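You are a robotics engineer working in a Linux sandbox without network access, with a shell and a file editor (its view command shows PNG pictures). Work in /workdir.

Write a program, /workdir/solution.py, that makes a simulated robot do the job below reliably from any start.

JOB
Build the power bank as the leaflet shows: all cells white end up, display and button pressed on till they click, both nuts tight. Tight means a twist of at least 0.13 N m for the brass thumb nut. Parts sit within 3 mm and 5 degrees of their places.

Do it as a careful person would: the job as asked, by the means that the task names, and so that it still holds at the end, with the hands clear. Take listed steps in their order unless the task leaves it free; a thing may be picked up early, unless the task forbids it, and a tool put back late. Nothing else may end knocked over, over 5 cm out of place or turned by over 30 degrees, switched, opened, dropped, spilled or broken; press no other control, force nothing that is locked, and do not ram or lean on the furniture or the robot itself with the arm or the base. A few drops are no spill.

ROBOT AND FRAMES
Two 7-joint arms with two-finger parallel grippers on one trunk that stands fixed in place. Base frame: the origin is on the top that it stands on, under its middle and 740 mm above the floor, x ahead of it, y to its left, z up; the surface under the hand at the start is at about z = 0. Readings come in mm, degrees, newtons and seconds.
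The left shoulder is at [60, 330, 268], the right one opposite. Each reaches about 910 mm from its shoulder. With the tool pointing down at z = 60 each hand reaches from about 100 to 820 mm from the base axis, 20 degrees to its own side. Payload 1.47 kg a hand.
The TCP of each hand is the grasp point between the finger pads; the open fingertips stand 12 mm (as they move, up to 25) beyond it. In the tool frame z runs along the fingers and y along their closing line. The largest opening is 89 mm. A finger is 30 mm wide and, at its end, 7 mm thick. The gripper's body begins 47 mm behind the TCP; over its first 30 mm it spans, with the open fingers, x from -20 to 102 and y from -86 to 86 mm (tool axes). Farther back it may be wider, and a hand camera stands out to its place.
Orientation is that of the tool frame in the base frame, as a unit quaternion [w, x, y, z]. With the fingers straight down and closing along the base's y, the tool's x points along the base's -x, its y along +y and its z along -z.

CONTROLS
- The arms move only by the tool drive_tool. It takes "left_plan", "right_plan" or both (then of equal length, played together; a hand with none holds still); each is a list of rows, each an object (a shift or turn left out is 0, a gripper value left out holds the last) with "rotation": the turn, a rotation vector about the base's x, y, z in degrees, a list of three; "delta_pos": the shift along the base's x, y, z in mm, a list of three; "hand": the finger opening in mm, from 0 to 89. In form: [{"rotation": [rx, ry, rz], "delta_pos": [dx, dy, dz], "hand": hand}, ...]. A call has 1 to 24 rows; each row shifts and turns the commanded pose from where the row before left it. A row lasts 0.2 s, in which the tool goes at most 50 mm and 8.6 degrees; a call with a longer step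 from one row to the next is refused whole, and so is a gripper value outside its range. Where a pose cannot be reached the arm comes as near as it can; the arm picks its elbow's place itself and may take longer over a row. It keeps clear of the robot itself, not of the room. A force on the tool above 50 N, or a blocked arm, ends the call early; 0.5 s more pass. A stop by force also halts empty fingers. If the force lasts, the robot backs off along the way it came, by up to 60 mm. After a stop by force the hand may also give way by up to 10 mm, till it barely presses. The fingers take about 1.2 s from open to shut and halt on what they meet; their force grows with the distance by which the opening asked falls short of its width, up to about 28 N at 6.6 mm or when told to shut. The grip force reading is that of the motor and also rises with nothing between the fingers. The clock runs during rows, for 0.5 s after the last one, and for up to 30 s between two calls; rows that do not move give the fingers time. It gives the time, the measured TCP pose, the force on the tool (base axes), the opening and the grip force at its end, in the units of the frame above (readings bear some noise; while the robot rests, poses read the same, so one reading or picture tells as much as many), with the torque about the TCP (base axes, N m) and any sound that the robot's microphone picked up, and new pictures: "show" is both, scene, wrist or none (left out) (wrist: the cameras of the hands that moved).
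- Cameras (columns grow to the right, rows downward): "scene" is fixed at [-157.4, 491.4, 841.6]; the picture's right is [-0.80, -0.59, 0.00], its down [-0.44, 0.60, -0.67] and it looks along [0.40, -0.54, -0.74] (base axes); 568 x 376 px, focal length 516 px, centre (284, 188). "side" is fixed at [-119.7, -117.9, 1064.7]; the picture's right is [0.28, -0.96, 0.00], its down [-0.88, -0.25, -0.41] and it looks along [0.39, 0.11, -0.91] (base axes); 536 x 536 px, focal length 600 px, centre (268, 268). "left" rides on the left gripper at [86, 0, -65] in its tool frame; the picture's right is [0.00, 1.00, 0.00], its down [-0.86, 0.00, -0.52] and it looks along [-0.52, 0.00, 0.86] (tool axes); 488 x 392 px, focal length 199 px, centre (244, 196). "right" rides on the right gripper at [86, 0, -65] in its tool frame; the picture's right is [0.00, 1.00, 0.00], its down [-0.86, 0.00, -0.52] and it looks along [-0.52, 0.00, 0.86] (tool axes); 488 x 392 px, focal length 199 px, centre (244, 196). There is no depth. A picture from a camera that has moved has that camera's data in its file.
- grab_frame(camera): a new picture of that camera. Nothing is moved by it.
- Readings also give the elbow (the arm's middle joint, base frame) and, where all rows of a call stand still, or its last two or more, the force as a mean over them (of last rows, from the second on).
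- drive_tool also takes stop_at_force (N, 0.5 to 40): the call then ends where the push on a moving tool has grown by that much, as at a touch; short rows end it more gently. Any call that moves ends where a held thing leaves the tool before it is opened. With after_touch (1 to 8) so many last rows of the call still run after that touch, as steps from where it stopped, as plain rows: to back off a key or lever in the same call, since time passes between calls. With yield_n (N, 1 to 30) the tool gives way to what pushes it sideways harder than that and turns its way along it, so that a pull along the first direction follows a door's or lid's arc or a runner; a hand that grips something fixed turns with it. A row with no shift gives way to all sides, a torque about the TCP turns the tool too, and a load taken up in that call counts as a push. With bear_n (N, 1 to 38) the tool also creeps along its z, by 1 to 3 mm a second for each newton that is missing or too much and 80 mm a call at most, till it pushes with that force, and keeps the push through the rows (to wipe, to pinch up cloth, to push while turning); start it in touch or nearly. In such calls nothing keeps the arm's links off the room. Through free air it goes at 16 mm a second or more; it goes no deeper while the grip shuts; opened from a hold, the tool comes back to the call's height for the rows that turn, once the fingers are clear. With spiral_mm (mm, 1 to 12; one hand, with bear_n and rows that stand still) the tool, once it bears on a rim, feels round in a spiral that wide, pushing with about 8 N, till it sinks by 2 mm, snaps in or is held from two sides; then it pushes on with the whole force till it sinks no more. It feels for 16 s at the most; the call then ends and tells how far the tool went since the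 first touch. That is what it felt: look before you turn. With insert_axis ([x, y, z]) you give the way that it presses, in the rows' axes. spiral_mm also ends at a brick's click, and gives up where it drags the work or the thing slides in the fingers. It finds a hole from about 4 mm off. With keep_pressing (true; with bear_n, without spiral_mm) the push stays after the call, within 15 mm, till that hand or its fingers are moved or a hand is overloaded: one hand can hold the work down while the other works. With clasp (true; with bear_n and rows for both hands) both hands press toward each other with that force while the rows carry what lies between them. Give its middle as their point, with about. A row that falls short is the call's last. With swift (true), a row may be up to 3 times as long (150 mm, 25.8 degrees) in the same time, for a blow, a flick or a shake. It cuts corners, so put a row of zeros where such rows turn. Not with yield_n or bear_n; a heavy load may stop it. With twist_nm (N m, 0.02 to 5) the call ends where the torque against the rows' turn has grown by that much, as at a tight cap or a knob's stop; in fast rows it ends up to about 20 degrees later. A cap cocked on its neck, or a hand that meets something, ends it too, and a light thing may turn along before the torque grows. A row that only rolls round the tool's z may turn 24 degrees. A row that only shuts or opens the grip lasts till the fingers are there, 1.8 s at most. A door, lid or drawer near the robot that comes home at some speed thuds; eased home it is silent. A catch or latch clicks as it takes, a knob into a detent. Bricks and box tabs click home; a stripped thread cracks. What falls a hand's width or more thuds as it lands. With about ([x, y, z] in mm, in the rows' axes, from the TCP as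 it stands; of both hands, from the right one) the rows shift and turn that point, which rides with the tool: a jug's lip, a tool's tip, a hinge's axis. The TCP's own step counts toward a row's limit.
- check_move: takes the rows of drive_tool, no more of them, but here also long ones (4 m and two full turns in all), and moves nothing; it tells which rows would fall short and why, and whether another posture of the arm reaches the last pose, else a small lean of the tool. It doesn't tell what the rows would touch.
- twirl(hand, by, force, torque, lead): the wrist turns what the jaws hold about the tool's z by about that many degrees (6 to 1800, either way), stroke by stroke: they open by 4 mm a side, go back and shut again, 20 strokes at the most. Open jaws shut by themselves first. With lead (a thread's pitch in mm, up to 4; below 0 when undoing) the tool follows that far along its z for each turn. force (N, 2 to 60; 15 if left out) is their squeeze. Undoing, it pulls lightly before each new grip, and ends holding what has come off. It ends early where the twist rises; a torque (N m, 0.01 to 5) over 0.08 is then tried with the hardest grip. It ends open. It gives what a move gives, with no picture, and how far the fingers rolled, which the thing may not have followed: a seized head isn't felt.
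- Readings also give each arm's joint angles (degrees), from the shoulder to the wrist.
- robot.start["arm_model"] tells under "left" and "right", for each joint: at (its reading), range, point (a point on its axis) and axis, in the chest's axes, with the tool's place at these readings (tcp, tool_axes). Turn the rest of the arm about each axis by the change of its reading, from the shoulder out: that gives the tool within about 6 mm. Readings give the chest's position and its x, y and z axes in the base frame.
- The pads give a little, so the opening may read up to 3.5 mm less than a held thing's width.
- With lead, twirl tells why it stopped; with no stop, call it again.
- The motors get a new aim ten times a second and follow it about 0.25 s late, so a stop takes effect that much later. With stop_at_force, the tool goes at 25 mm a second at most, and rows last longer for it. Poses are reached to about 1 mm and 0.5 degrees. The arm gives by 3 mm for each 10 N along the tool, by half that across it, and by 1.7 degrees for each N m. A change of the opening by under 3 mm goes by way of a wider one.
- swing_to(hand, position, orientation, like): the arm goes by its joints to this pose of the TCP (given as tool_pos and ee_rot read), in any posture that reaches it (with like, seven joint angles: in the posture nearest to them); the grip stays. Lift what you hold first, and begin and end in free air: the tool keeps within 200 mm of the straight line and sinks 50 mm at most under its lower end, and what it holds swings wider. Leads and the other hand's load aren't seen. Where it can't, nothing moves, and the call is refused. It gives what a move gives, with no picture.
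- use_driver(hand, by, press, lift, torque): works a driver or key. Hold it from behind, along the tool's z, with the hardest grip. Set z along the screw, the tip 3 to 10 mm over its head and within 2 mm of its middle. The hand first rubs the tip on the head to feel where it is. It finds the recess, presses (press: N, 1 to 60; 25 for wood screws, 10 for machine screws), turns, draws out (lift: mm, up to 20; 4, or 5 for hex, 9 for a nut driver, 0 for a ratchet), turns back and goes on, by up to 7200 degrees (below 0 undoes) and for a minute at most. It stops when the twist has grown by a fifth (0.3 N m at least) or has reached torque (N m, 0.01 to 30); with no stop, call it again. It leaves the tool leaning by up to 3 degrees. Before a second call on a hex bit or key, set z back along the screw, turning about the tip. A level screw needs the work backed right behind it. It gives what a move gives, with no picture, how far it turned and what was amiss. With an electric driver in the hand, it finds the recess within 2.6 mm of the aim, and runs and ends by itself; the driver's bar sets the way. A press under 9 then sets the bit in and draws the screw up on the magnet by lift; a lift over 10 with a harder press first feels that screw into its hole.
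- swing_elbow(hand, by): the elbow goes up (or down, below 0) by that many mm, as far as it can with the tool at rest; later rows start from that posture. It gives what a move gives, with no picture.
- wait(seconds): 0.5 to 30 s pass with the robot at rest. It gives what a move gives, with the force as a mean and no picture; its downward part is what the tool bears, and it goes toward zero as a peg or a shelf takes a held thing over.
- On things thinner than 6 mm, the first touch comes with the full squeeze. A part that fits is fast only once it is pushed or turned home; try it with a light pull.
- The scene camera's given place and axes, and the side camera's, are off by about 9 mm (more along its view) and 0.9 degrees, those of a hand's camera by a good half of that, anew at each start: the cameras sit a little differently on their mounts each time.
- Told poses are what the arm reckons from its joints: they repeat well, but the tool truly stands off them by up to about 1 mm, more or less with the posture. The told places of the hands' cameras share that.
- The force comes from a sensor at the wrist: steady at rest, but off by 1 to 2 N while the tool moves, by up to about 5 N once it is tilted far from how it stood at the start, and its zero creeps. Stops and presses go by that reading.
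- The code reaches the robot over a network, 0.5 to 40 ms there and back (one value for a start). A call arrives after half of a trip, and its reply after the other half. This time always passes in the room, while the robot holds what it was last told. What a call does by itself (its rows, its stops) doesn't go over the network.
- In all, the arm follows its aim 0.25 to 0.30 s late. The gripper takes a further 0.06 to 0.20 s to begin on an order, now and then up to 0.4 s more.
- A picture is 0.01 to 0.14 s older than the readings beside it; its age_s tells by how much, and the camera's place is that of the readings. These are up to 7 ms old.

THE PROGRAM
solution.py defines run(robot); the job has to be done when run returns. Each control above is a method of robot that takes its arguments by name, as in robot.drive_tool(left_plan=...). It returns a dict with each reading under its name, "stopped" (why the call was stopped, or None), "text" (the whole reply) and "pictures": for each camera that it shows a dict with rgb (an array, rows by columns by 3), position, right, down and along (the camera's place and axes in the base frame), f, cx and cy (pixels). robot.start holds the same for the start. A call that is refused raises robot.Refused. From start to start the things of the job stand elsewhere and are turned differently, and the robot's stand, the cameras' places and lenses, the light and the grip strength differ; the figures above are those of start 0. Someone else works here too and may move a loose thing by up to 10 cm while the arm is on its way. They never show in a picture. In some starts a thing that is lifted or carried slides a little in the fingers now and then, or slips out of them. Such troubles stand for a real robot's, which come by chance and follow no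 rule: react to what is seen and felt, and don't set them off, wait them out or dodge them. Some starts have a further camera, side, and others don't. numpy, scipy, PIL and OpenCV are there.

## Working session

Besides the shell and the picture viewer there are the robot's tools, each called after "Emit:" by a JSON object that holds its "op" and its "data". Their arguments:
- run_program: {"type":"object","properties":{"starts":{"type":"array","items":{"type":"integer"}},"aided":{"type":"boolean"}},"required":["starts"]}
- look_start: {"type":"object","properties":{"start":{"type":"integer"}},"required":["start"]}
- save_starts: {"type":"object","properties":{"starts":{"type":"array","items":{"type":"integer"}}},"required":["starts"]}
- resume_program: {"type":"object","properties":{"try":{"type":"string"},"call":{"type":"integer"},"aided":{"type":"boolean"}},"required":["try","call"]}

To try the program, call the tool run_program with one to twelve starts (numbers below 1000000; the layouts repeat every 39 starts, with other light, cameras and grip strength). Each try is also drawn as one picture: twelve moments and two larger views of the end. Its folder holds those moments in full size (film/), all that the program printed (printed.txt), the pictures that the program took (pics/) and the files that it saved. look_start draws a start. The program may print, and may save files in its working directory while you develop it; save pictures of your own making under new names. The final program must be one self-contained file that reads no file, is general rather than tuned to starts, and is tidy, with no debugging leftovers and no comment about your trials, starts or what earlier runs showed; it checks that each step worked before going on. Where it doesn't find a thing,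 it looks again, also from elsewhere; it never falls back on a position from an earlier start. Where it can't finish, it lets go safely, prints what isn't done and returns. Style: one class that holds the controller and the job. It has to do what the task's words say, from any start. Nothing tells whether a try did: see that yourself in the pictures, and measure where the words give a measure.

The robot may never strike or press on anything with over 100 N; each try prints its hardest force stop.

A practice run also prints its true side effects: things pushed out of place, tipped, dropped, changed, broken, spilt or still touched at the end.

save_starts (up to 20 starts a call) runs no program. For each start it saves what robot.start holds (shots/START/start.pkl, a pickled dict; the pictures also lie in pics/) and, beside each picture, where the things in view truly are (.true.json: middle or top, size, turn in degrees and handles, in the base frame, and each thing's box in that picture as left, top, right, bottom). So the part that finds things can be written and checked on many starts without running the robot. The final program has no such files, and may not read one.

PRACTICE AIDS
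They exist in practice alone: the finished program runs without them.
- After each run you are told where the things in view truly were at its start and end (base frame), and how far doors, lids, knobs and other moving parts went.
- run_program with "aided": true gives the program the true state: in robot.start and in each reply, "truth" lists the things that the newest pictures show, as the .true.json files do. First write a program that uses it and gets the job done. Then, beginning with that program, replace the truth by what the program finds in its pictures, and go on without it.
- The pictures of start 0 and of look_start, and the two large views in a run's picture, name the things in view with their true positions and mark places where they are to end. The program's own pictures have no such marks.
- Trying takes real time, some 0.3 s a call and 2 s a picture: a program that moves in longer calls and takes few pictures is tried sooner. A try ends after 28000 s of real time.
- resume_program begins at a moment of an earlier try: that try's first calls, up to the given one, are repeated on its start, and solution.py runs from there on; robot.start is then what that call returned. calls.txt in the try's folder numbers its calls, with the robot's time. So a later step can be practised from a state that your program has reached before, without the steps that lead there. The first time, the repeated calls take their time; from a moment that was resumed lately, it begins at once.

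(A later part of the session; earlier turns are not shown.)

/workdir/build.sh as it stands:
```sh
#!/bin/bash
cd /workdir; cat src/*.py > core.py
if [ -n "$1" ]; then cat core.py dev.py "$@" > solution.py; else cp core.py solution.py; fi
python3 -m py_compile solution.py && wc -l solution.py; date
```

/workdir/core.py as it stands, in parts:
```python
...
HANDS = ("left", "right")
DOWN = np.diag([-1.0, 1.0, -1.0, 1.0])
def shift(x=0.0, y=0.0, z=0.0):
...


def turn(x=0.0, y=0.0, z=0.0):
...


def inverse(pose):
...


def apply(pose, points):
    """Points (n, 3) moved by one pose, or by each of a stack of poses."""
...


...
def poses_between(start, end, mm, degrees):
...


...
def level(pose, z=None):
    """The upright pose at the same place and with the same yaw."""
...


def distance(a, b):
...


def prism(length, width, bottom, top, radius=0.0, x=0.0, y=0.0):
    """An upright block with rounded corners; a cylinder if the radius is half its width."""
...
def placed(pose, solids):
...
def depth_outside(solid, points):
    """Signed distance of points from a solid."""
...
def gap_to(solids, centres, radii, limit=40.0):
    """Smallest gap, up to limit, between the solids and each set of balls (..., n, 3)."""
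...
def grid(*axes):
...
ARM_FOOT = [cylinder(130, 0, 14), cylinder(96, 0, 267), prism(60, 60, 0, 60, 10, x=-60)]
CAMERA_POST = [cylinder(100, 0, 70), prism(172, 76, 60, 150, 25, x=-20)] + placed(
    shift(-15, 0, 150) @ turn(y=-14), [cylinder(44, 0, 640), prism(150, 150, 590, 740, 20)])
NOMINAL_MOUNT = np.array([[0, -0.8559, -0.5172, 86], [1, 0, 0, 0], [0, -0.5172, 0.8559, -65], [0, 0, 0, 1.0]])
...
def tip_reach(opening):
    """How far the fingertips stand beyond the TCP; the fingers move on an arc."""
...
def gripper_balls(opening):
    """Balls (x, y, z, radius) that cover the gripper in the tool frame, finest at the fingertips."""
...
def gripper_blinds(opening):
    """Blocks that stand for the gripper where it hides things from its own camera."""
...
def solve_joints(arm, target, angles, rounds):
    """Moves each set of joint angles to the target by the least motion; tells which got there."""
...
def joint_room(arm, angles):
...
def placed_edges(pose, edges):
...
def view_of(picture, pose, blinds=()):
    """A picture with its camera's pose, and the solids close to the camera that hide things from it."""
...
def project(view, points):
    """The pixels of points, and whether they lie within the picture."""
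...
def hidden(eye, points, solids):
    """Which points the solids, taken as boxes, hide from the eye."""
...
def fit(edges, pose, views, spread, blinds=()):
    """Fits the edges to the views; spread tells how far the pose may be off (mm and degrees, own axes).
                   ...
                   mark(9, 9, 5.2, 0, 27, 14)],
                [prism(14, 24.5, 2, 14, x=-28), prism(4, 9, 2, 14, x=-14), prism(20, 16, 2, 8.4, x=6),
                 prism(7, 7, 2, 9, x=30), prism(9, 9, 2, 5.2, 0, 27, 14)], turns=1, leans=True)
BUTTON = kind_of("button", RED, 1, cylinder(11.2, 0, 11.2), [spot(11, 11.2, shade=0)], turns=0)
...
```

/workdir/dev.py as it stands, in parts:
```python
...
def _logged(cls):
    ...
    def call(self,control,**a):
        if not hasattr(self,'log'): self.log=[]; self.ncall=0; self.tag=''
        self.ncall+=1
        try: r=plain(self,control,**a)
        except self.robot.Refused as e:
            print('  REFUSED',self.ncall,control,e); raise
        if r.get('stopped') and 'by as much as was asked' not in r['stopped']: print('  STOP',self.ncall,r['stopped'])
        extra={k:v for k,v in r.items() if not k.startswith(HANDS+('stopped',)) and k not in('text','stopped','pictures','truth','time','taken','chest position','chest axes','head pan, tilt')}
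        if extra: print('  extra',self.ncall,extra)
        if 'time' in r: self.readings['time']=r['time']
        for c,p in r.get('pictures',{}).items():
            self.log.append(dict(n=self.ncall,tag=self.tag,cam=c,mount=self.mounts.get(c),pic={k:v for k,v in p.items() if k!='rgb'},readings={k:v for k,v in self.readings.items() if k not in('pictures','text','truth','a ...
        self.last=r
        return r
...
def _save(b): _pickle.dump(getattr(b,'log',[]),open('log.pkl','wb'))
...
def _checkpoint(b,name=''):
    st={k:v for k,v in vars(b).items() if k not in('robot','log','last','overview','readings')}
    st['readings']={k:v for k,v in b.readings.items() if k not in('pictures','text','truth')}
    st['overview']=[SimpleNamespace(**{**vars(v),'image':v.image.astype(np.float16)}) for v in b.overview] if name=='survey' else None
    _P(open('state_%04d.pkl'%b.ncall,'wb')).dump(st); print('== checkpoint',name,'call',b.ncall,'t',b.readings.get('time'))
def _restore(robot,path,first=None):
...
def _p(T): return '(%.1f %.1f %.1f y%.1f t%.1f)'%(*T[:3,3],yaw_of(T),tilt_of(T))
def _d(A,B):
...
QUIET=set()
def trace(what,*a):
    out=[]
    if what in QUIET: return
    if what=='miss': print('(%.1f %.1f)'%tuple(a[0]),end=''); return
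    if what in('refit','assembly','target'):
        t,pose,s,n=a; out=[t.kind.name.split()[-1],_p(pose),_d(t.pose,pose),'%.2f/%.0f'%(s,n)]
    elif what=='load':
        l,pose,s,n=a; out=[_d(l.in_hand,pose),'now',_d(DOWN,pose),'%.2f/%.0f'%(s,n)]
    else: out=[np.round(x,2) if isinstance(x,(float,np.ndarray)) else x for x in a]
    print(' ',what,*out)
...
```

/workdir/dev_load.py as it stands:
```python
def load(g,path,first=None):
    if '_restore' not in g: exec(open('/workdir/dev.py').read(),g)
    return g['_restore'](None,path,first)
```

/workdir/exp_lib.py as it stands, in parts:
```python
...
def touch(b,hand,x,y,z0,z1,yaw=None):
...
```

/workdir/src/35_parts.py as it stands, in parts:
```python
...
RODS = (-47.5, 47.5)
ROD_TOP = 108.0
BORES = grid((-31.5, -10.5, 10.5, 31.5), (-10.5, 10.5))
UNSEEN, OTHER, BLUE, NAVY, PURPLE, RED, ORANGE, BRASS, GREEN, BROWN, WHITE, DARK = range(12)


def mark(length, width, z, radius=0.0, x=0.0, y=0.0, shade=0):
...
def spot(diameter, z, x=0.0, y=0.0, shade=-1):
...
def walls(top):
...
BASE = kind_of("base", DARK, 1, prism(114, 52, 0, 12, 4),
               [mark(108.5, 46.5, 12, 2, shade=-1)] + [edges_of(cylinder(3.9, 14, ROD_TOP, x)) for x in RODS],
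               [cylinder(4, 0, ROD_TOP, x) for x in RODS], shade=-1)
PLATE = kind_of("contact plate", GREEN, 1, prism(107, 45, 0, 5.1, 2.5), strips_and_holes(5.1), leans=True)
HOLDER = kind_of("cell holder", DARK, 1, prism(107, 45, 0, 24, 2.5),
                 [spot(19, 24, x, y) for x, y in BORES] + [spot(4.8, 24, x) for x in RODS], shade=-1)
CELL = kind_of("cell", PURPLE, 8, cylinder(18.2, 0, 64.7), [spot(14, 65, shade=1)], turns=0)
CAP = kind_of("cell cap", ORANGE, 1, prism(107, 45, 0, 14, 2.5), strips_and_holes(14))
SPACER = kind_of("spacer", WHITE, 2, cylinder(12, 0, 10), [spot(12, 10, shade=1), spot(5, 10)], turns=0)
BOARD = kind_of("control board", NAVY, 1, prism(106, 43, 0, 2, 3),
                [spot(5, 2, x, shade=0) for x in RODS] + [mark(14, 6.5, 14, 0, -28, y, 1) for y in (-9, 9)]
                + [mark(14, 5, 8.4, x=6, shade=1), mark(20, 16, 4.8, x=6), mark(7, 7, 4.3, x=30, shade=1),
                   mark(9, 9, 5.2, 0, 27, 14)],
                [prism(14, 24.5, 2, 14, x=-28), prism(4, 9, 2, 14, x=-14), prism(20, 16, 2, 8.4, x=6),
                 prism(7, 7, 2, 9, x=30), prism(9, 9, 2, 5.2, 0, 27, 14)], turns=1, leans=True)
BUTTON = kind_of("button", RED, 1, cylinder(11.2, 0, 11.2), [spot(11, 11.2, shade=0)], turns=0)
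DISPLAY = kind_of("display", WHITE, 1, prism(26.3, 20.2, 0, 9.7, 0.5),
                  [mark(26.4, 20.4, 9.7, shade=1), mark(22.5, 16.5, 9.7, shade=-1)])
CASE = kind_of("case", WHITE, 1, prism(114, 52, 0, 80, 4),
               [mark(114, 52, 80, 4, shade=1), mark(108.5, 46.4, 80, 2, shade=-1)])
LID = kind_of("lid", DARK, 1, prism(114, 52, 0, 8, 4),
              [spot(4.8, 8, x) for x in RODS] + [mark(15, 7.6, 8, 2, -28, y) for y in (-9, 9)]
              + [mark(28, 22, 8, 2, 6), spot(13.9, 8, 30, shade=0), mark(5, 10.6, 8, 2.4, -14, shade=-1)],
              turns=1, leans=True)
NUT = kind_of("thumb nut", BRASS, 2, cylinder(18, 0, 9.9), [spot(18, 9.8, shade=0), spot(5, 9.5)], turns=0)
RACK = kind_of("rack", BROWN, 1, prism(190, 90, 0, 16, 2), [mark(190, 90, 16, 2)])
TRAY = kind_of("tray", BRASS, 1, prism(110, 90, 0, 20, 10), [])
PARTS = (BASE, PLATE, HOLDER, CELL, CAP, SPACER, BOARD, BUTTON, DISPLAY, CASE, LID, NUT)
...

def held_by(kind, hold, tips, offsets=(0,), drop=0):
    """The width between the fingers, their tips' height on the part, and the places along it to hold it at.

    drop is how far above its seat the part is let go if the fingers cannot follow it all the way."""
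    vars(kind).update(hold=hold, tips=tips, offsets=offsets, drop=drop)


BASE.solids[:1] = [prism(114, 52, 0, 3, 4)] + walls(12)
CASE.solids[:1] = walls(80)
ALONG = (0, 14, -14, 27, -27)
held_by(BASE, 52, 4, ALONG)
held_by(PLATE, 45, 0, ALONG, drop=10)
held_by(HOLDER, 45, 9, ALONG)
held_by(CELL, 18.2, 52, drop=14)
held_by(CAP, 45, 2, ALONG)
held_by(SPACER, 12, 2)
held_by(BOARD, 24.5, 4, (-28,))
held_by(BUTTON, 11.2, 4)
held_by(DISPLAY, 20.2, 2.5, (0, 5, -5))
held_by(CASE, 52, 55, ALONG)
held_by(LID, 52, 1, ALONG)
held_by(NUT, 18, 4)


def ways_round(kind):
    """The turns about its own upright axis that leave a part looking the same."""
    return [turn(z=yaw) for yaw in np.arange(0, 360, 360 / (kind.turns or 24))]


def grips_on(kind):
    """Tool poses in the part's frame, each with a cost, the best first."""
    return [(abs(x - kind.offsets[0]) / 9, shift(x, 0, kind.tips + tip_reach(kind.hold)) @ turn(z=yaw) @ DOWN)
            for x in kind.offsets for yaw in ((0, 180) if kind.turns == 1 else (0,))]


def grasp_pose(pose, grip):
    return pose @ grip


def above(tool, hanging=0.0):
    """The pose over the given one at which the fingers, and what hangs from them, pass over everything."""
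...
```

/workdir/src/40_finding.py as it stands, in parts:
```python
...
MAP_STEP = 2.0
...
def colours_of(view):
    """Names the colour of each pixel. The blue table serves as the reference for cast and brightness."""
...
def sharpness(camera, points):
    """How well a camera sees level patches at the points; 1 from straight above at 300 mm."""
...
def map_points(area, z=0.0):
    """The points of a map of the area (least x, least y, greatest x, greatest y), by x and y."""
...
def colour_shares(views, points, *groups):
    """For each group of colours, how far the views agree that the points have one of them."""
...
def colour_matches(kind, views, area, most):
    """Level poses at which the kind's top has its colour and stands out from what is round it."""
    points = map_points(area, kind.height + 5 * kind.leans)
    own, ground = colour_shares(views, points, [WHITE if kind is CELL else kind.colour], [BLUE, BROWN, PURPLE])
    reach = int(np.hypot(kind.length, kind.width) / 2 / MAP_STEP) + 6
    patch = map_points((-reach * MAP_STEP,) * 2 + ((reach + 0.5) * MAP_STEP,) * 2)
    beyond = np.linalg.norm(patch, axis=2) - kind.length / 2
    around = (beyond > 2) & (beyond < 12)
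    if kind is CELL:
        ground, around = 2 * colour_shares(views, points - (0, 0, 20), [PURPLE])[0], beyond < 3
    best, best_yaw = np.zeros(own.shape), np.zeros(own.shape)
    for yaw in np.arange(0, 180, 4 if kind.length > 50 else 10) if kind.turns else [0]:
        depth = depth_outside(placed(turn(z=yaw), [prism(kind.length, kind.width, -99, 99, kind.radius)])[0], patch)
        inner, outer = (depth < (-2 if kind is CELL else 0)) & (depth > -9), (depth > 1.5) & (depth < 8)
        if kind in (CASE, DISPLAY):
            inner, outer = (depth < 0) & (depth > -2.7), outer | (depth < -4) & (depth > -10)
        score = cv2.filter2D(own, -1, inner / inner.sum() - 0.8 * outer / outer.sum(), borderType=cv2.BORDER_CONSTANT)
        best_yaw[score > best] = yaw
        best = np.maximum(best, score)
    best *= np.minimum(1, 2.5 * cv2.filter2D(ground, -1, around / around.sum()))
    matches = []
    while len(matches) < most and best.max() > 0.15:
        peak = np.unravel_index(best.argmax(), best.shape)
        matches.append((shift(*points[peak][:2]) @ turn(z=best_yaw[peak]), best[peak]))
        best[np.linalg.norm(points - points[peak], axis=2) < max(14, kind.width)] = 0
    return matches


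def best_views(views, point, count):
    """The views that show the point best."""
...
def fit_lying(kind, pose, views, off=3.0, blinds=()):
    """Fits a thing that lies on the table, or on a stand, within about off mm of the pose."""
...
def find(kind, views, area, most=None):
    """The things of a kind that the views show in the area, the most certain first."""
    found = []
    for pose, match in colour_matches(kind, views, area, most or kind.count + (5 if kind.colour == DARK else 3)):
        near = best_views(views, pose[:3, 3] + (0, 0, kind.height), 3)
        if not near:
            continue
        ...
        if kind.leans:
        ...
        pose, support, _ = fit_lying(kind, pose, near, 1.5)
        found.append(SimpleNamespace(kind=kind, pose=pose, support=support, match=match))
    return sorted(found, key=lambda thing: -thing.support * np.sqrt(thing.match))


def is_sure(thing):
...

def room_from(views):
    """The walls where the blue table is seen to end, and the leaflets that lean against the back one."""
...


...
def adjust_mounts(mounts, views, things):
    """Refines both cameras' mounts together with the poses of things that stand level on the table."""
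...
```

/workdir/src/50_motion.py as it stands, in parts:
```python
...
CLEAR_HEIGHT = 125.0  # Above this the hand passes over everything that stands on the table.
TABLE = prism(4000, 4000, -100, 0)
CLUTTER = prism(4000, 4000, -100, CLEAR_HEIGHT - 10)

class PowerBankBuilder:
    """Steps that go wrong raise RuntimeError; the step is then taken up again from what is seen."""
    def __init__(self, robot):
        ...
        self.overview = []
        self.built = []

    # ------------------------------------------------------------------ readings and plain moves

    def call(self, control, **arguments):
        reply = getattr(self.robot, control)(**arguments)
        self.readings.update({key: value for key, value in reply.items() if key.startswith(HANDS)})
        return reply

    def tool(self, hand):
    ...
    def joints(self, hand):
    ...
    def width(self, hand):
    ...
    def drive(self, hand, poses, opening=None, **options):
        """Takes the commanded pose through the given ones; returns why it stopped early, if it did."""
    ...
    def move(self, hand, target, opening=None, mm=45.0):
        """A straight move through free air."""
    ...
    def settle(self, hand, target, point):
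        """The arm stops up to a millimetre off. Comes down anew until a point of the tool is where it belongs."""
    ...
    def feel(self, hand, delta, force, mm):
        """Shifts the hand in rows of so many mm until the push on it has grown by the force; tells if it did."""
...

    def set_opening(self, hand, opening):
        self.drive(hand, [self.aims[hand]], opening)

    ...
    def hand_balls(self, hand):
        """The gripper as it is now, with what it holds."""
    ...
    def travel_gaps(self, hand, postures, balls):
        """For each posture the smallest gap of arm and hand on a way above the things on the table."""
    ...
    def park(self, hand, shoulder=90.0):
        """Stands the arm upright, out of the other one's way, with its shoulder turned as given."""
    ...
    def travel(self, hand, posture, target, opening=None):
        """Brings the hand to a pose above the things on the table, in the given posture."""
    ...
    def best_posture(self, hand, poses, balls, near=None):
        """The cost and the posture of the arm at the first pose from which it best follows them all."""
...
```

```bash
cd /workdir && cp -r src src_v1 && python - <<'EOF'
s=open('src/35_parts.py').read()
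a=s.index('\n\ndef held_by'); 
s=s[:a]+'''
def held_by(kind, hold, tips, offsets=(0,), drop=0):
    """The width between the fingers, their tips' height on the part, and the places along it to hold it at.

    drop is how far above its seat the part is let go if the fingers cannot follow it all the way."""
    vars(kind).update(hold=hold, tips=tips, offsets=offsets, drop=drop)


def goes_to(kind, seats, entry, guide):
    """The part's seats on the base, the height at which it begins to fit tightly, and the part it fits there."""
    vars(kind).update(seats=[shift(*seat) for seat in seats], entry=entry, guide=guide)


BASE.solids[:1] = [prism(114, 52, 0, 3, 4)] + walls(12)
CASE.solids[:1] = walls(80)
ALONG = (0, 14, -14, 27, -27)
held_by(BASE, 52, 4, ALONG)
held_by(PLATE, 45, 0, ALONG, drop=10)
held_by(HOLDER, 45, 9, ALONG)
held_by(CELL, 18.2, 52, drop=14)
held_by(CAP, 45, 2, ALONG)
held_by(SPACER, 12, 2)
held_by(BOARD, 24.5, 4, (-28,))
held_by(BUTTON, 11.2, 4)
held_by(DISPLAY, 20.2, 2.5, (0, 5, -5))
held_by(CASE, 52, 55, ALONG)
held_by(LID, 52, 1, ALONG)
held_by(NUT, 18, 3.5)
goes_to(PLATE, [(0, 0, 3)], ROD_TOP, BASE)
goes_to(HOLDER, [(0, 0, 8)], ROD_TOP, BASE)
goes_to(CELL, [(x, y, 8) for x, y in BORES], 32, HOLDER)
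goes_to(CAP, [(0, 0, 61)], ROD_TOP, BASE)
goes_to(SPACER, [(x, 0, 75) for x in RODS], ROD_TOP, BASE)
goes_to(BOARD, [(0, 0, 85)], ROD_TOP, BASE)
goes_to(BUTTON, [(30, 0, 89.3)], 95, BOARD)
goes_to(DISPLAY, [(6, 0, 89.6)], 95, BOARD)
goes_to(CASE, [(0, 0, 12)], 88, CAP)
goes_to(LID, [(0, 0, 92)], ROD_TOP, CASE)
goes_to(NUT, [(x, 0, 100) for x in RODS], ROD_TOP, LID)
BOARD.seats.append(BOARD.seats[0] @ turn(z=180))


def ways_round(kind):
    """The turns about its own upright axis that leave a part looking the same."""
    return [turn(z=yaw) for yaw in np.arange(0, 360, 360 / (kind.turns or 24))]


def grips_on(kind):
    """Tool poses in the part's frame, each with a cost, the best first."""
    return [(abs(x - kind.offsets[0]) / 9, shift(x, 0, kind.tips + tip_reach(kind.hold)) @ turn(z=yaw) @ DOWN)
            for x in kind.offsets for yaw in ((0, 180) if kind.turns == 1 else (0,))]


def above(tool, hanging=0.0):
    """The pose over the given one at which the fingers, and what hangs from them, pass over everything."""
    return shift(z=max(0, CLEAR_HEIGHT + 26 + max(hanging, 0) - tool[2, 3])) @ tool


'''
open('src/35_parts.py','w').write(s)

s=open('src/40_finding.py').read()
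s=s.replace("found.append(SimpleNamespace(kind=kind, pose=pose, support=support, match=match))","found.append(SimpleNamespace(kind=kind, pose=pose, support=support, match=match, failed=[]))")
open('src/40_finding.py','w').write(s)

s=open('src/50_motion.py').read()
s=s.replace('''        self.built = []

''','''        self.built = []
        self.heard = ""

''')
s=s.replace('''        self.readings.update({key: value for key, value in reply.items() if key.startswith(HANDS)})
''','''        self.readings.update({key: value for key, value in reply.items() if key.startswith(HANDS)})
        self.heard += str(reply.get("heard", ""))
''')
s=s.replace('''    def set_opening(self''','''    def creep(self, hand, target):
        """A slow straight move among the things, which ends at any touch."""
        if self.drive(hand, poses_between(self.aims[hand], target, 5, 4), stop_at_force=4):
            raise RuntimeError("the hand met something on its way")

    def set_opening(self''')
open('src/50_motion.py','w').write(s)
EOF
cat > src/60_seeing.py <<'EOF'
    # ------------------------------------------------------------------ seeing

    def view(self, hand, picture):
        axes = np.array([picture["right"], picture["down"], picture["along"]]).T
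        tool, load = self.tool(hand), self.loads[hand]
        tool[:3, :3] = Rotation.from_matrix(axes @ NOMINAL_MOUNT[:3, :3].T).as_matrix()
        fingers = placed(tool, gripper_blinds(self.width(hand)))
        held = placed(tool @ load.in_hand, load.kind.solids) if load else []
        view = view_of(picture, tool @ self.mounts[hand], fingers + held + self.posts())
        view.hand, view.tool, view.fingers, view.colours = hand, tool, fingers, colours_of(view)
        return view

    def look(self, hand):
        self.call("wait", seconds=0.5)
        return self.view(hand, self.call("grab_frame", camera=hand)["pictures"][hand])

    def look_from(self, hand, offsets):
        """A view from the first of these offsets, along the tool's level axes, that the arm can get to."""
        arm, home, balls = self.arms[hand], self.aims[hand], self.hand_balls(hand)
        for offset in offsets:
            tool = shift(*(level(home)[:3, :3] @ offset)) @ home
            posture, reached = solve_joints(arm, tool, self.joints(hand), 6)
            if reached[0] and joint_room(arm, posture)[0] > 4 and self.travel_gaps(hand, posture, balls)[0] > 5:
                self.move(hand, tool)
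                break
        return self.look(hand)

    def posts(self):
        return CAMERA_POST + [solid for arm in self.arms.values() for solid in placed(shift(*arm.foot), ARM_FOOT)]

    def table_area(self, centre=None, reach=0.0):
        """The part of the table that things can be on; with a centre, as much of it as lies within reach of that."""
        area = np.array([-60, self.room[0].pose[1, 3] + 100, self.room[1].pose[0, 3] - 100, 440])
        if centre is None:
            return area
        x, y = np.clip(centre[:2, 3], area[:2], area[2:])
        return np.clip([x - reach, y - reach, x + reach, y + reach], np.tile(area[:2], 2), np.tile(area[2:], 2))

    def look_round(self, area, thoroughness):
        """Takes pictures from above till each patch of the area is seen that well; gives them."""
        patches = grid(np.arange(area[0] + 30, min(area[2], 640), 25), np.arange(area[1] + 30, area[3] - 30, 25), [10])
        patches = patches[gap_to(self.room + self.posts(), patches[:, None] + (0, 0, 50), np.zeros(1)) > 20]
        balls, blank = gripper_balls(89), SimpleNamespace(**vars(self.overview[0]))

        def worth(camera):
            blank.pose = camera
            pixels, inside = project(blank, patches)
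            inside &= (pixels[:, 1] < 225) & ~hidden(camera[:3, 3], patches, self.posts() + self.room[2:])
            return inside * np.minimum(sharpness(camera, patches), 0.6)

        table = self.table_area()
        stations = [shift(x, y, 225) @ turn(z=yaw) @ DOWN for x, y, yaw in self.random.uniform(
            (max(80, area[0] - 60), max(table[1] + 90, area[1] - 60), 0),
            (min(560, area[2] + 120), min(table[3] - 60, area[3] + 60), 360), (400, 3))]
        stations = [tool for tool in stations
                    if gap_to(self.room + self.posts(), apply(tool, balls[:, :3]), balls[:, 3]) > 20]
        worths = np.array([worth(tool @ NOMINAL_MOUNT) for tool in stations])
        needed, views = np.full(len(patches), thoroughness), []
        for hand in HANDS:
            own = (patches[:, 1] > 60) if hand == "left" else np.ones(len(patches), bool)
            untried = np.ones(len(stations), bool)
            for _ in range(4 if hand == "left" else 10):
                gains = np.minimum(worths, needed * own).sum(1) * untried
                for k in np.argsort(-gains)[:40]:
                    untried[k] = False
                    cost, posture = self.best_posture(hand, [stations[k]], balls)
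                    if cost < 6:
                        break
                if gains[k] < 5 or cost >= 6:
                    break
                try:
                    self.travel(hand, posture, stations[k], None if self.loads[hand] else 89)
                except RuntimeError:
                    continue
                views.append(self.look(hand))
                needed = np.maximum(0, needed - worths[k])
        return views

    def missing(self, kind):
        held = [load for load in self.loads.values() if load]
        return kind.count - sum(thing.kind is kind for thing in self.things + self.built + held)

    def take_stock(self, views, kinds, area):
        """Adds to the known things those of the kinds that are still missing and that the views show."""
        found = [thing for kind in kinds if self.missing(kind) for thing in find(kind, views, area) if is_sure(thing)]
        for thing in sorted(found, key=lambda thing: -thing.support):
            if self.missing(thing.kind) and not any(overlap(thing, other) for other in self.things + self.built[:1]):
                trace("found", thing)
                self.things.append(thing)

    def survey(self):
        """Finds the room and the parts, and with them where exactly the cameras sit on the hands."""
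        self.overview = [self.view(hand, self.robot.start["pictures"][hand]) for hand in HANDS]
        self.room = room_from(self.overview)
        for attempt in range(3):
            self.overview += self.look_round(self.table_area(), 0.55)
            for _ in range(2):
                self.take_stock(self.overview, PARTS + (RACK, TRAY), self.table_area())
                adjust_mounts(self.mounts, self.overview,
                              [thing for thing in self.things if not thing.kind.leans and thing.kind in PARTS])
            self.room = room_from(self.overview)
            trace("survey", len(self.overview), [kind.name for kind in PARTS + (RACK, TRAY) if self.missing(kind)])
            if not any(self.missing(kind) for kind in PARTS):
                break
        for thing in self.things:
            near = best_views(self.overview, thing.pose[:3, 3] + (0, 0, thing.kind.height), 4)
            thing.pose = fit_lying(thing.kind, thing.pose, near, 1.5)[0]

    def search(self, kind, centre=None):
        """Looks for a part that is missing: round where it was last, or else all over the table."""
        area = self.table_area(centre, 160)
        trace("search", kind.name, area)
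        self.take_stock(self.look_round(area, 0.9), [kind], area)

    def move_assembly(self, pose):
        for part in self.built:
            part.pose = pose @ part.seat

    def fit_assembly(self, parts, views, off):
        """Fits these of the built parts to the views; gives the base's pose and how well they bear it out."""
        edges = np.concatenate([placed_edges(part.seat, part.kind.edges) for part in parts])
        pose, support, amount = fit(edges, self.built[0].pose, views, (off, off, 0.3, 0.01, 0.01, 0.7 * off),
                                    self.solids(self.built + self.things))
        trace("assembly", self.built[0], pose, support, amount)
        return level(pose), support

    def sight_assembly(self, views):
        """Corrects the assembly's pose from new views, and looks for it if it is not there."""
        home = self.built[0].pose
        self.move_assembly(level(home, 0))
        pose, support = self.fit_assembly(self.built, views, 2)
        if support > 0.32:
            return self.move_assembly(pose)
        area = self.table_area(home, 180)
        views = self.look_round(area, 1.3)
        outline = SimpleNamespace(**{**vars(BASE), "colour": SOLID_COLOURS})
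        best = 0.32, home
        for start in [home] + [pose for pose, _ in colour_matches(outline, views, area, 6)]:
            if start[:3, 0] @ home[:3, 0] < 0:
                start = start @ turn(z=180)
            self.move_assembly(level(start, 0))
            self.move_assembly(self.fit_assembly(self.built, views, 4)[0])
            pose, support = self.fit_assembly(self.built, views, 1.5)
            best = max(best, (support, pose), key=lambda entry: entry[0])
        self.move_assembly(best[1])
        raise RuntimeError("the power bank is not where it was")

EOF
cat > src/70_handling.py <<'EOF'
    # ------------------------------------------------------------------ choosing how to hold a part

    def solids(self, things):
        return [solid for thing in things for solid in placed(thing.pose, thing.kind.solids)]

    def obstacles(self, but=None):
        return self.solids(thing for thing in self.things + self.built if thing is not but) + self.room + self.posts()

    def column_gap(self, tool, opening, obstacles, rises=(0, 12, 30, 55, 85, 120)):
        """The gripper's gap to the obstacles on its way straight down to a pose."""
        balls = gripper_balls(opening)
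        centres = apply(tool, balls[:, :3]) + np.array(rises)[:, None, None] * (0, 0, 1)
        return gap_to(obstacles, centres, balls[:, 3]).min()

    def best_approach(self, hand, options, balls, near):
        """Of options (cost, tool pose, ...) for coming down, the cheapest that the arm can follow."""
        best = np.inf, None, None
        for option in sorted(options, key=lambda option: option[0]):
            if option[0] + 0.8 < best[0]:
                cost, posture = self.best_posture(hand, [above(option[1], 30), option[1]], balls, near)
                best = min(best, (option[0] + cost, option, posture), key=lambda entry: entry[0])
        return best

    def pick_options(self, thing, grip):
        kind, obstacles, options = thing.kind, self.obstacles(thing), []
        for way in ways_round(kind):
            tool = thing.pose @ way @ grip
            tried = sum(distance(tool, pose) < 5 and tool[:3, 0] @ pose[:3, 0] > 0.9 for pose in thing.failed)
            for play, cost in ((9, 0), (5, 1.5)):
                gap = self.column_gap(tool, kind.hold + play, obstacles)
                if gap > 0.8:
                    options.append((cost + 8 * tried + 0.06 * max(0, 12 - gap) ** 2, tool, way, kind.hold + play))
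        return options

    def place_options(self, kind, in_hand, goals, but=None):
        obstacles, options = self.obstacles(but), []
        for goal in [goal @ way for goal in goals for way in ways_round(kind)]:
            for drop in sorted({0, kind.drop}):
                tool = shift(z=drop) @ goal @ inverse(in_hand)
                gap = self.column_gap(tool, kind.hold + 5, obstacles)
                if gap > -0.5:
                    options.append((0.05 * max(0, 8 - gap) ** 2, tool, goal, drop))
        return options

    def plan(self, thing, goals):
        """The best hand and grip with which to take the thing to one of the goals, or None."""
        best, kind = SimpleNamespace(cost=np.inf), thing.kind
        for extra, grip in grips_on(kind):
            if extra + 2 > best.cost:
                break
            picks = self.pick_options(thing, grip)
            places = self.place_options(kind, inverse(grip), goals, thing) if picks else []
            for hand in HANDS if places else []:
                balls = gripper_balls(kind.hold + 9)
                cost, pick, posture = self.best_approach(hand, picks, balls, self.joints(hand))
                if extra + cost < best.cost:
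                    cost += extra + self.best_approach(hand, places, balls, posture)[0]
                    if cost < best.cost:
                        best = SimpleNamespace(cost=cost, thing=thing, hand=hand, grip=grip, posture=posture,
                                               tool=pick[1], way=pick[2], opening=pick[3])
        return best if best.cost < np.inf else None

    def free_seats(self, kind):
        return [self.built[0].pose @ seat for seat in kind.seats
                if not any(part.kind is kind and distance(part.seat, seat) < 1 for part in self.built)]

    def free_spots(self, kind):
        """Poses on bare table in front of both arms at which a part has room, the best first."""
        points = map_points((100, -300, 480, 300))
        bare = colour_shares(self.overview, points, [BLUE])[0] > 0.6
        for solid in self.obstacles():
            bare &= depth_outside(solid, points + (0, 0, 3)) > 0
        room = cv2.distanceTransform(np.pad(bare, 1).astype(np.uint8), cv2.DIST_L2, 5)[1:-1, 1:-1] * MAP_STEP
        spots, ends = [], grid(np.linspace(-1, 1, 3) * (kind.length - kind.width) / 2, [0], [0])
        for x, y, yaw in grid(np.arange(160, 421, 20), np.arange(-240, 241, 20), np.arange(0, 180, 30 if kind.turns else 180)):
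            pose = shift(x, y) @ turn(z=yaw)
            rows, columns = ((apply(pose, ends) - points[0, 0])[:, :2] / MAP_STEP).astype(int).T
            gap = room[rows, columns].min() - kind.width / 2
            if gap > 12:
                spots.append((np.hypot(x - 300, y) / 6 - min(gap, 45), pose))
        return [pose for _, pose in sorted(spots, key=lambda spot: spot[0])[:16:4]]

    # ------------------------------------------------------------------ picking up and putting down

    def refit(self, thing, views, off):
        """Corrects a loose thing's pose from new views, and looks for it if it is not there."""
        blinds = self.solids(other for other in self.things + self.built if other is not thing)
        pose, support, amount = fit_lying(thing.kind, thing.pose, views, off, blinds)
        trace("refit", thing, pose, support, amount)
        if support < 0.45:
            self.things.remove(thing)
            self.move(views[-1].hand, above(self.aims[views[-1].hand]))
            self.search(thing.kind, thing.pose)
            raise RuntimeError("the %s is not where it was" % thing.kind.name)
        thing.pose = pose

    def pick(self, plan):
        thing, hand, kind = plan.thing, plan.hand, plan.thing.kind
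        self.travel(hand, plan.posture, above(plan.tool), plan.opening)
        views = [self.look(hand)]
        self.refit(thing, views, 3)
        clear = max(kind.height - kind.tips + 12, 25)
        hover = thing.pose @ plan.way @ plan.grip @ shift(z=-clear)
        thing.failed.append(thing.pose @ plan.way @ plan.grip)
        self.move(hand, above(hover))
        self.creep(hand, hover)
        views.append(self.look(hand))
        self.refit(thing, views, 1.5)
        tool = thing.pose @ plan.way @ plan.grip
        self.move(hand, tool @ shift(z=-clear))
        if not self.feel(hand, tool[:3, 2] * (clear - 3), 3, 3):
            self.feel(hand, tool[:3, 2] * (3 + 4 * (kind.tips < 1)), 2, 1)
        short = (tool[:3, 3] - self.tool(hand)[:3, 3]) @ tool[:3, 2]
        if short > 2.5:
            raise RuntimeError("something is in the way of the fingers")
        self.set_opening(hand, kind.hold - 2)
        self.set_opening(hand, 0)
        trace("grip", short, self.width(hand), self.force(hand))
        if not -4.5 < self.width(hand) - kind.hold < 2:
            self.set_opening(hand, plan.opening)
            raise RuntimeError("the grip on the %s failed" % kind.name)
        in_hand = inverse(self.tool(hand)) @ thing.pose @ plan.way
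        self.things.remove(thing)
        self.loads[hand] = SimpleNamespace(kind=kind, in_hand=shift(y=-in_hand[1, 3]) @ in_hand)
        self.move(hand, shift(z=20) @ self.aims[hand], mm=10)
        self.rise(hand)

    def rise(self, hand):
        load = self.loads[hand]
        clear = above(self.aims[hand], load.kind.tips if load else 0)
        if distance(clear, self.aims[hand]) > 2:
            self.move(hand, clear, mm=25)

    def refit_load(self, hand, view):
        """Corrects how the part sits in the fingers, in which it may have slid."""
        load, view = self.loads[hand], SimpleNamespace(**{**vars(view), "blinds": view.fingers})
        fits = [fit(load.kind.edges, view.tool @ load.in_hand, [view],
                    (off, 0.3, 0.7 * off, 0.5, 1.3 * off, 0.5 if load.kind.turns else 0.01)) for off in (1.3, 4)]
        pose, support, amount = fits[fits[1][1] > fits[0][1] + 0.05]
        trace("load", load, inverse(view.tool) @ pose, support, amount)
        load.in_hand = inverse(view.tool) @ pose

    def carry(self, hand, goals):
        """Brings the held part over the handiest of the goals; gives that and how far above it to let go."""
        load, balls = self.loads[hand], self.hand_balls(hand)
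        options = self.place_options(load.kind, load.in_hand, goals)
        _, option, posture = self.best_approach(hand, options, balls, self.joints(hand))
        if option is None:
            return None, 0
        _, tool, goal, drop = option
        over = above(tool, load.kind.tips)
        self.travel(hand, self.best_posture(hand, [over, tool], balls, posture)[1], over)
        return goal, drop

    def release(self, hand):
        self.set_opening(hand, self.loads[hand].kind.hold + 5)
        self.loads[hand] = None
        self.rise(hand)

    def put_down(self, hand):
        """Stands the held part on a free spot of the table."""
        load = self.loads[hand]
        goal, _ = self.carry(hand, self.free_spots(load.kind))
        if goal is None:
            raise RuntimeError("there is no room for the %s" % load.kind.name)
        self.refit_load(hand, self.look(hand))
        self.creep(hand, shift(z=12) @ goal @ inverse(load.in_hand))
        self.feel(hand, (0, 0, -16), 2, 1)
        self.things.append(SimpleNamespace(kind=load.kind, pose=goal, failed=[]))
        self.release(hand)

    # ------------------------------------------------------------------ fitting a part

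    def held_height(self, hand, frame):
        """How high the underside of the held part is in the assembly."""
        return (inverse(frame) @ self.tool(hand) @ self.loads[hand].in_hand)[2, 3]

    def lower(self, hand, frame, height, force, mm):
        """Lowers the held part toward a height in the assembly till it bears so hard; gives the height reached."""
        self.feel(hand, (0, 0, height - self.held_height(hand, frame)), force, mm)
        trace("lower", height, self.held_height(hand, frame), self.force(hand))
        return self.held_height(hand, frame)

    def insert(self, hand, frame, seat, drop):
        """Pushes the lined-up part home; tells whether it got there."""
        kind, home = self.loads[hand].kind, seat[2, 3] + drop
        self.heard = ""
        if kind in (BUTTON, DISPLAY):
            for force in (2, 5, 9):
                if "snap" not in self.heard:
                    self.lower(hand, frame, home - 5, force, 0.7)
            return "snap" in self.heard
        if kind is NUT:
            return self.lower(hand, frame, home, 2, 0.7) < kind.entry - 0.7
        entered = kind.entry - 4.5
        if all(self.lower(hand, frame, entered, force, 0.7) > entered + 1.2 for force in (2.5, 6)):
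            return False
        return any(self.lower(hand, frame, home - 3 * (not drop), force, mm) < home + 1.5
                   for force, mm in ((3, 2.5), (7, 1), (11, 1)))

    def install(self, hand):
        """Fits the held part to the assembly, lets go of it and checks that it sits."""
        load = self.loads[hand]
        kind, base = load.kind, self.built[0].pose
        goal, drop = self.carry(hand, self.free_seats(kind))
        if goal is None:
            self.put_down(hand)
            raise RuntimeError("the %s has to be held otherwise" % kind.name)
        seat = inverse(base) @ goal
        views = [self.look_from(hand, [(-45, 45, 0), (-45, -45, 0), (-45, 0, 0), (0, 50, 0), (0, -50, 0)])]
        self.refit_load(hand, views[0])
        self.sight_assembly(views)
        hover = shift(z=max(kind.entry + 12 - seat[2, 3], 25)) @ seat
        self.move(hand, above(self.built[0].pose @ hover @ inverse(load.in_hand), kind.tips))
        for offset in SEARCH_OFFSETS:
            self.creep(hand, self.built[0].pose @ hover @ inverse(load.in_hand))
            views.append(self.look(hand))
            self.refit_load(hand, views[-1])
            self.move_assembly(self.fit_assembly(self.built, views, 1.5)[0])
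            frame = self.fit_assembly([part for part in self.built if part.kind is kind.guide], views, 0.5)[0]
            lined_up = frame @ shift(*offset, kind.entry + 2.5 - seat[2, 3]) @ seat
            self.settle(hand, lined_up @ inverse(load.in_hand), load.in_hand[:3, 3])
            if self.insert(hand, frame, seat, drop):
                break
            self.move(hand, shift(z=hover[2, 3] - self.held_height(hand, frame)) @ self.aims[hand], mm=10)
            views = views[-1:] if self.fit_assembly(self.built, [self.look(hand)], 1.5)[1] > 9 else []
        else:
            raise RuntimeError("the %s does not go on" % kind.name)
        if kind is NUT:
            self.tighten(hand)
        self.release(hand)
        self.add_part(kind, seat)
        self.check_seat(hand, self.built[-1])

    def add_part(self, kind, seat):
        """Notes a fitted part. The board may go on either way round; it then sets the way for all others."""
        self.built.append(SimpleNamespace(kind=kind, seat=seat, pose=self.built[0].pose @ seat))
        if kind is BOARD and seat[0, 0] < 0:
            for part in self.built[1:]:
                part.seat = turn(z=180) @ part.seat
            self.move_assembly(self.built[0].pose @ turn(z=180))

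    def check_seat(self, hand, part):
        view = self.look(hand)
        self.move_assembly(self.fit_assembly(self.built, [view], 1.5)[0])
        blinds = self.solids(other for other in self.built if other is not part)
        pose, support, amount = fit(part.kind.edges, part.pose, [view], (1, 1, 2, 0.5, 0.5, 0.5), blinds)
        trace("seated", part, pose, support, amount)

    def tighten(self, hand):
        """Runs the nut down its rod, then measures that it bears more twist than is asked for."""
        for _ in range(8):
            stopped = self.call("twirl", hand=hand, by=1800, lead=0.7, torque=NUT_TORQUE)["stopped"]
            self.aims[hand] = self.tool(hand)
            if stopped:
                self.set_opening(hand, 0)
                turns = [self.aims[hand] @ turn(z=angle) for angle in np.arange(0.5, 12.1, 0.5)]
                if "torque grew" in (self.drive(hand, turns, twist_nm=NUT_TORQUE - 0.02) or ""):
                    return
        raise RuntimeError("the nut does not come tight")

    # ------------------------------------------------------------------ the job

    def fetch(self, kind):
        """Picks up a part of the kind with a hand that can fit it; gives that hand."""
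        if not any(thing.kind is kind for thing in self.things):
            self.search(kind)
        things = sorted((thing for thing in self.things if thing.kind is kind),
                        key=lambda thing: distance(thing.pose, self.built[0].pose) + 300 * len(thing.failed))
        for goals in (self.free_seats, self.free_spots):
            for thing in things:
                plan = self.plan(thing, goals(kind))
                if plan:
                    trace("plan", plan.hand, plan.cost, plan.opening)
                    self.pick(plan)
                    return plan.hand
        raise RuntimeError("no %s is found within reach" % kind.name)

    def recover(self):
        """After a step went wrong: brings the hands up, and looks for what they have lost."""
        self.call("wait", seconds=1.5)
        for hand in HANDS:
            load, self.aims[hand] = self.loads[hand], self.tool(hand)
            lost = load and abs(self.width(hand) - load.kind.hold) > 5
            if lost:
                self.loads[hand] = None
            self.rise(hand)
            if lost:
                self.search(load.kind, self.tool(hand))

    def fit_part(self, kind):
        count = len(self.built)
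        for attempt in range(8):
            try:
                if attempt:
                    self.recover()
                self.install(next((hand for hand in HANDS if self.loads[hand]), None) or self.fetch(kind))
            except (RuntimeError, self.robot.Refused) as trouble:
                print("%s: %s" % (kind.name, trouble))
            if len(self.built) > count:
                return True
        return False

    def build(self):
        self.survey()
        base = next(thing for thing in self.things if thing.kind is BASE)
        self.things.remove(base)
        self.built.append(SimpleNamespace(kind=BASE, seat=np.eye(4), pose=base.pose))
        self.assemble()

    def assemble(self):
        for kind in PARTS[1:]:
            while sum(part.kind is kind for part in self.built) < kind.count:
                if not self.fit_part(kind):
                    print("Not done from the %s on." % kind.name)
                    return
        for hand in HANDS:
            self.park(hand)
        print("done")


def run(robot):
    PowerBankBuilder(robot).build()
EOF
python - <<'EOF'
s=open('/workdir/src/40_finding.py').read()
s=s.replace('''def room_from(views):''','''def overlap(thing, other):
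    """Whether two things would have to stand in the same place; cells do stand in the rack."""
    if {thing.kind.name, other.kind.name} == {RACK.name, CELL.name}:
        return False
    small, large = sorted((thing, other), key=lambda entry: entry.kind.length)
    outline = placed(level(large.pose), [prism(large.kind.length, large.kind.width, -999, 999, large.kind.radius)])[0]
    return depth_outside(outline, small.pose[:3, 3]) < small.kind.width / 2 - 4


def room_from(views):''')
s=s.replace("[WHITE if kind is CELL else kind.colour]","WHITE if kind is CELL else kind.colour")
open('/workdir/src/40_finding.py','w').write(s)
s=open('/workdir/src/35_parts.py').read()
s=s.replace("WHITE, DARK = range(12)\n","WHITE, DARK = range(12)\nSOLID_COLOURS = [OTHER, NAVY, PURPLE, RED, ORANGE, BRASS, GREEN, WHITE, DARK]\n")
open('/workdir/src/35_parts.py','w').write(s)
s=open('/workdir/src/50_motion.py').read()
s=s.replace("TABLE = prism(4000, 4000, -100, 0)\n","NUT_TORQUE = 0.17\nSEARCH_OFFSETS = ((0, 0), (0, 0), (0.9, 0), (-0.9, 0), (0, 0.9), (0, -0.9))\n")
open('/workdir/src/50_motion.py','w').write(s)
s=open('/workdir/src/70_handling.py').read()
s=s.replace("            views = views[-1:] if self.fit_assembly(self.built, [self.look(hand)], 1.5)[1] > 9 else []\n","            views = []\n")
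open('/workdir/src/70_handling.py','w').write(s)
EOF
grep -n "TABLE\|grasp_pose" src/*.py
```

```text
(no output)
```

```bash
cd /workdir && python - <<'EOF'
s=open('src/70_handling.py').read()
old=s[s.index('    def column_gap('):s.index('    def best_approach(')]
new='''    def column_gaps(self, tool, opening, obstacles, stops=(0,)):
        """The gripper's gap to the obstacles on its way straight down, for each of some heights above a pose."""
        balls = gripper_balls(opening)
        rises = np.r_[stops, max(stops) + np.array([12, 30, 55, 85, 120])]
        gaps = gap_to(obstacles, apply(tool, balls[:, :3]) + rises[:, None, None] * (0, 0, 1), balls[:, 3], 12.0)
        return np.minimum.accumulate(gaps[::-1])[::-1][:len(stops)]

'''
s=s.replace(old,new)
s=s.replace("gap = self.column_gap(tool, kind.hold + play, obstacles)","gap = self.column_gaps(tool, kind.hold + play, obstacles)[0]")
old=s[s.index('    def place_options('):s.index('    def plan(')]
new='''    def place_options(self, kind, in_hand, goals, but=None):
        obstacles, options, drops = self.obstacles(but), [], np.arange(kind.drop + 1)
        for goal in [goal @ way for goal in goals for way in ways_round(kind)]:
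            gaps = self.column_gaps(goal @ inverse(in_hand), kind.hold + 5, obstacles, drops)
            costs = 0.05 * np.maximum(0, 8 - gaps) ** 2 + 5 * np.maximum(0, 1.5 - gaps)
            drop = np.argmin(costs + 0.6 * drops)
            if gaps[drop] > -0.5:
                options.append((costs[drop] + 0.1 * drop, shift(z=drop) @ goal @ inverse(in_hand), goal, drop))
        return options

'''
s=s.replace(old,new)
open('src/70_handling.py','w').write(s)
s=open('src/35_parts.py').read()
s=s.replace("ALONG, drop=10)","ALONG, drop=17)").replace("52, drop=14)","52, drop=16)").replace("drop is how far above its seat the part is let go","drop is how far above its seat the part may be let go")
open('src/35_parts.py','w').write(s)

s=open('dev.py').read()
s=s.replace("print('  REFUSED',self.ncall,control,e)","tprint('  REFUSED',self.ncall,control,e)")
s=s.replace("print('  STOP',self.ncall,r['stopped'])","tprint('  STOP',self.ncall,control,r['stopped'])")
s=s.replace("if extra: print('  extra',self.ncall,extra)","if extra: tprint('  extra',self.ncall,extra)")
s=s.replace("self.log.append(dict(n=self.ncall,","self.log.append(dict(n=self.ncall,truth=r.get('truth'),load=self.loads.get(c) and (self.loads[c].kind.name,self.loads[c].in_hand),")
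s=s.replace("dump(st); print('== checkpoint'","dump(st); tprint('== checkpoint'")
a=s.index('def trace(')
s=s[:a]+'''_print=print
def tprint(*a,**k):
    with open('trace.txt','a') as f: _print(*a,file=f,**k)
def print(*a,**k):
    if _os.path.basename(_os.getcwd())!='workdir': tprint('!!',*a,**k)
    _print(*a,**k)
def trace(what,*a):
    out=[]
    if what in QUIET or _os.path.basename(_os.getcwd())=='workdir' and 'all' not in QUIET: return
    if what=='miss': tprint('(%.1f %.1f)'%tuple(a[0]),end=''); return
    if what in('refit','assembly','target','seated'):
        t,pose,s,n=a; out=[t.kind.name.split()[-1],_p(pose),_d(t.pose,pose),'%.2f/%.0f'%(s,n)]
    elif what=='found':
        t=a[0]; out=[t.kind.name,_p(t.pose),'%.2f %.2f'%(t.support,t.match)]
    elif what=='load':
        l,pose,s,n=a; out=[_d(l.in_hand,pose),'now',_d(DOWN,pose),'%.2f/%.0f'%(s,n)]
    else: out=[np.round(x,2) if isinstance(x,(float,np.ndarray)) else x for x in a]
    (_print if 'all' in QUIET else tprint)(' ',what,*out)
def _sync(b,n):
    b.readings.update({k:v for k,v in b.robot.start.items() if k.startswith(HANDS)}); b.aims={h:b.tool(h) for h in HANDS}; b.ncall=n
def _patch(cls):
    fit_part,assemble=cls.fit_part,cls.assemble
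    def fp(self,kind):
        self.tag=kind.name.split()[-1]; tprint('---',kind.name,self.ncall,self.readings.get('time'),'cpu %.0f'%_time.process_time())
        r=fit_part(self,kind); _checkpoint(self,kind.name); return r
    def asm(self):
        if len(self.built)==1: _checkpoint(self,'survey')
        return assemble(self)
    cls.fit_part,cls.assemble=fp,asm
_patch(PowerBankBuilder)
'''
open('dev.py','w').write(s)
EOF
cat > exp_run.py <<'EOF'
def run(robot):
    b=PowerBankBuilder(robot)
    try: b.build()
    finally: _save(b)
EOF
./build.sh exp_run.py; export OMP_NUM_THREADS=1 OPENBLAS_NUM_THREADS=1; cat > t6.py <<'EOF'
exec(open('core.py').read())
import dev_load as D, time
b=D.load(globals(),'runs/007_start5/state_0062.pkl'); b.heard=''
for t in b.things: t.failed=[]
base=next(t for t in b.things if t.kind is BASE); b.things.remove(base); b.built=[SimpleNamespace(kind=BASE,seat=np.eye(4),pose=base.pose)]
for kind in PARTS[1:]:
    t0=time.process_time(); sp=b.free_spots(kind); t1=time.process_time()
    print(kind.name,'spots',[_p(p) for p in sp],'%.1f'%(t1-t0))
    for k in range(kind.count):
        t0=time.process_time(); th=[t for t in b.things if t.kind is kind][0]; p=b.plan(th,b.free_seats(kind))
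        o=b.place_options(kind,inverse(p.grip),b.free_seats(kind),th); c,op,_=b.best_approach(p.hand,o,gripper_balls(30),p.posture)
        print('  ',p.hand,'%.1f'%p.cost,p.opening,'drop',op[3],'%.1f'%op[0],_p(inverse(b.built[0].pose)@op[2]),'cpu %.1f'%(time.process_time()-t0))
        b.things.remove(th); b.add_part(kind,inverse(b.built[0].pose)@op[2])
EOF
python t6.py
```

```text
1554 solution.py
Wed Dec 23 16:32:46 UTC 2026
contact plate spots ['(340.0 80.0 0.0 y60.0 t0.0)', '(180.0 -240.0 0.0 y0.0 t0.0)'] 0.4
   left 8.3 54 drop 10 3.0 (0.0 0.0 3.0 y0.0 t0.0) cpu 0.9
cell holder spots ['(340.0 80.0 0.0 y60.0 t0.0)', '(180.0 -240.0 0.0 y0.0 t0.0)'] 0.5
   left 3.6 54 drop 0 0.3 (0.0 0.0 8.0 y0.0 t0.0) cpu 0.4
cell spots ['(280.0 -40.0 0.0 y0.0 t0.0)', '(280.0 -60.0 0.0 y0.0 t0.0)', '(320.0 60.0 0.0 y0.0 t0.0)', '(300.0 -40.0 0.0 y0.0 t0.0)'] 0.4
   left 5.7 27.2 drop 0 0.0 (-31.5 -10.5 8.0 y-30.0 t0.0) cpu 6.2
   right 2.6 27.2 drop 0 0.0 (10.5 -10.5 8.0 y150.0 t0.0) cpu 3.4
   right 4.2 27.2 drop 0 0.9 (-10.5 -10.5 8.0 y0.0 t0.0) cpu 2.6
   right 4.7 27.2 drop 1 1.7 (31.5 10.5 8.0 y135.0 t0.0) cpu 3.0
   right 5.1 27.2 drop 15 3.1 (31.5 -10.5 8.0 y-150.0 t0.0) cpu 1.9
   right 5.8 27.2 drop 15 3.1 (-31.5 10.5 8.0 y-165.0 t0.0) cpu 3.5
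   right 6.2 27.2 drop 15 3.1 (10.5 10.5 8.0 y-165.0 t0.0) cpu 3.7
   right 6.5 27.2 drop 15 3.1 (-10.5 10.5 8.0 y-165.0 t0.0) cpu 2.5
cell cap spots ['(340.0 80.0 0.0 y60.0 t0.0)', '(180.0 -240.0 0.0 y0.0 t0.0)'] 0.5
   right 6.2 54 drop 0 0.3 (0.0 0.0 61.0 y0.0 t0.0) cpu 0.7
spacer spots ['(280.0 -40.0 0.0 y0.0 t0.0)', '(280.0 -60.0 0.0 y0.0 t0.0)', '(320.0 60.0 0.0 y0.0 t0.0)', '(300.0 -40.0 0.0 y0.0 t0.0)'] 0.4
   right 3.8 21 drop 0 1.8 (-47.5 0.0 75.0 y75.0 t0.0) cpu 0.8
   left 3.9 21 drop 0 1.8 (47.5 0.0 75.0 y15.0 t0.0) cpu 1.7
control board spots ['(280.0 -60.0 0.0 y60.0 t0.0)', '(420.0 -100.0 0.0 y30.0 t0.0)', '(360.0 -240.0 0.0 y30.0 t0.0)', '(180.0 -240.0 0.0 y30.0 t0.0)'] 0.4
   right 8.6 29.5 drop 0 0.0 (0.0 0.0 85.0 y0.0 t0.0) cpu 0.3
button spots ['(280.0 -40.0 0.0 y0.0 t0.0)', '(280.0 -60.0 0.0 y0.0 t0.0)', '(320.0 60.0 0.0 y0.0 t0.0)', '(300.0 -40.0 0.0 y0.0 t0.0)'] 0.4
   right 11.4 20.2 drop 0 8.5 (30.0 0.0 89.3 y180.0 t0.0) cpu 0.9
display spots ['(280.0 -40.0 0.0 y60.0 t0.0)', '(280.0 -40.0 0.0 y0.0 t0.0)', '(340.0 80.0 0.0 y90.0 t0.0)', '(340.0 80.0 0.0 y0.0 t0.0)'] 0.5
   left 3.6 29.2 drop 0 0.6 (6.0 0.0 89.6 y0.0 t0.0) cpu 0.4
case spots ['(180.0 -240.0 0.0 y0.0 t0.0)'] 0.5
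   left 2.9 61 drop 0 0.2 (0.0 0.0 12.0 y0.0 t0.0) cpu 0.2
lid spots ['(180.0 -240.0 0.0 y0.0 t0.0)'] 0.4
   left 3.9 61 drop 0 1.0 (0.0 0.0 92.0 y0.0 t0.0) cpu 0.5
thumb nut spots ['(280.0 -40.0 0.0 y0.0 t0.0)', '(280.0 -60.0 0.0 y0.0 t0.0)', '(320.0 60.0 0.0 y0.0 t0.0)', '(300.0 -40.0 0.0 y0.0 t0.0)'] 0.4
   right 3.0 27 drop 0 1.0 (-47.5 0.0 100.0 y150.0 t0.0) cpu 1.2
   left 3.1 27 drop 0 1.0 (47.5 0.0 100.0 y15.0 t0.0) cpu 1.8
```

```bash
cd /workdir && python - <<'EOF'
s=open('src/35_parts.py').read()
s=s.replace("prism(4, 9, 2, 14, x=-14), prism(20, 16, 2, 8.4, x=6),\n                 prism(7, 7, 2, 9, x=30), prism(9, 9, 2, 5.2, 0, 27, 14)], turns=1, leans=True)",
"prism(4, 9, 2, 14, x=-14), prism(20, 16, 2, 4.8, x=6),\n                 prism(14, 5, 2, 8.4, x=6), prism(7, 7, 2, 9, x=30), prism(9, 9, 2, 5.2, 0, 27, 14)],\n                turns=1, leans=True)")
open('src/35_parts.py','w').write(s)
EOF
head -8 src/10_geometry.py; ./build.sh exp_run.py; python -m pyflakes core.py 2>/dev/null | head
```

```text
import cv2
import numpy as np
from scipy.spatial.transform import Rotation
from types import SimpleNamespace

# ----------------------------------------------------------------------------------------------
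# Poses (4 x 4, mm and degrees) and solids
# ----------------------------------------------------------------------------------------------
1555 solution.py
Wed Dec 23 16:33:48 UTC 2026
```

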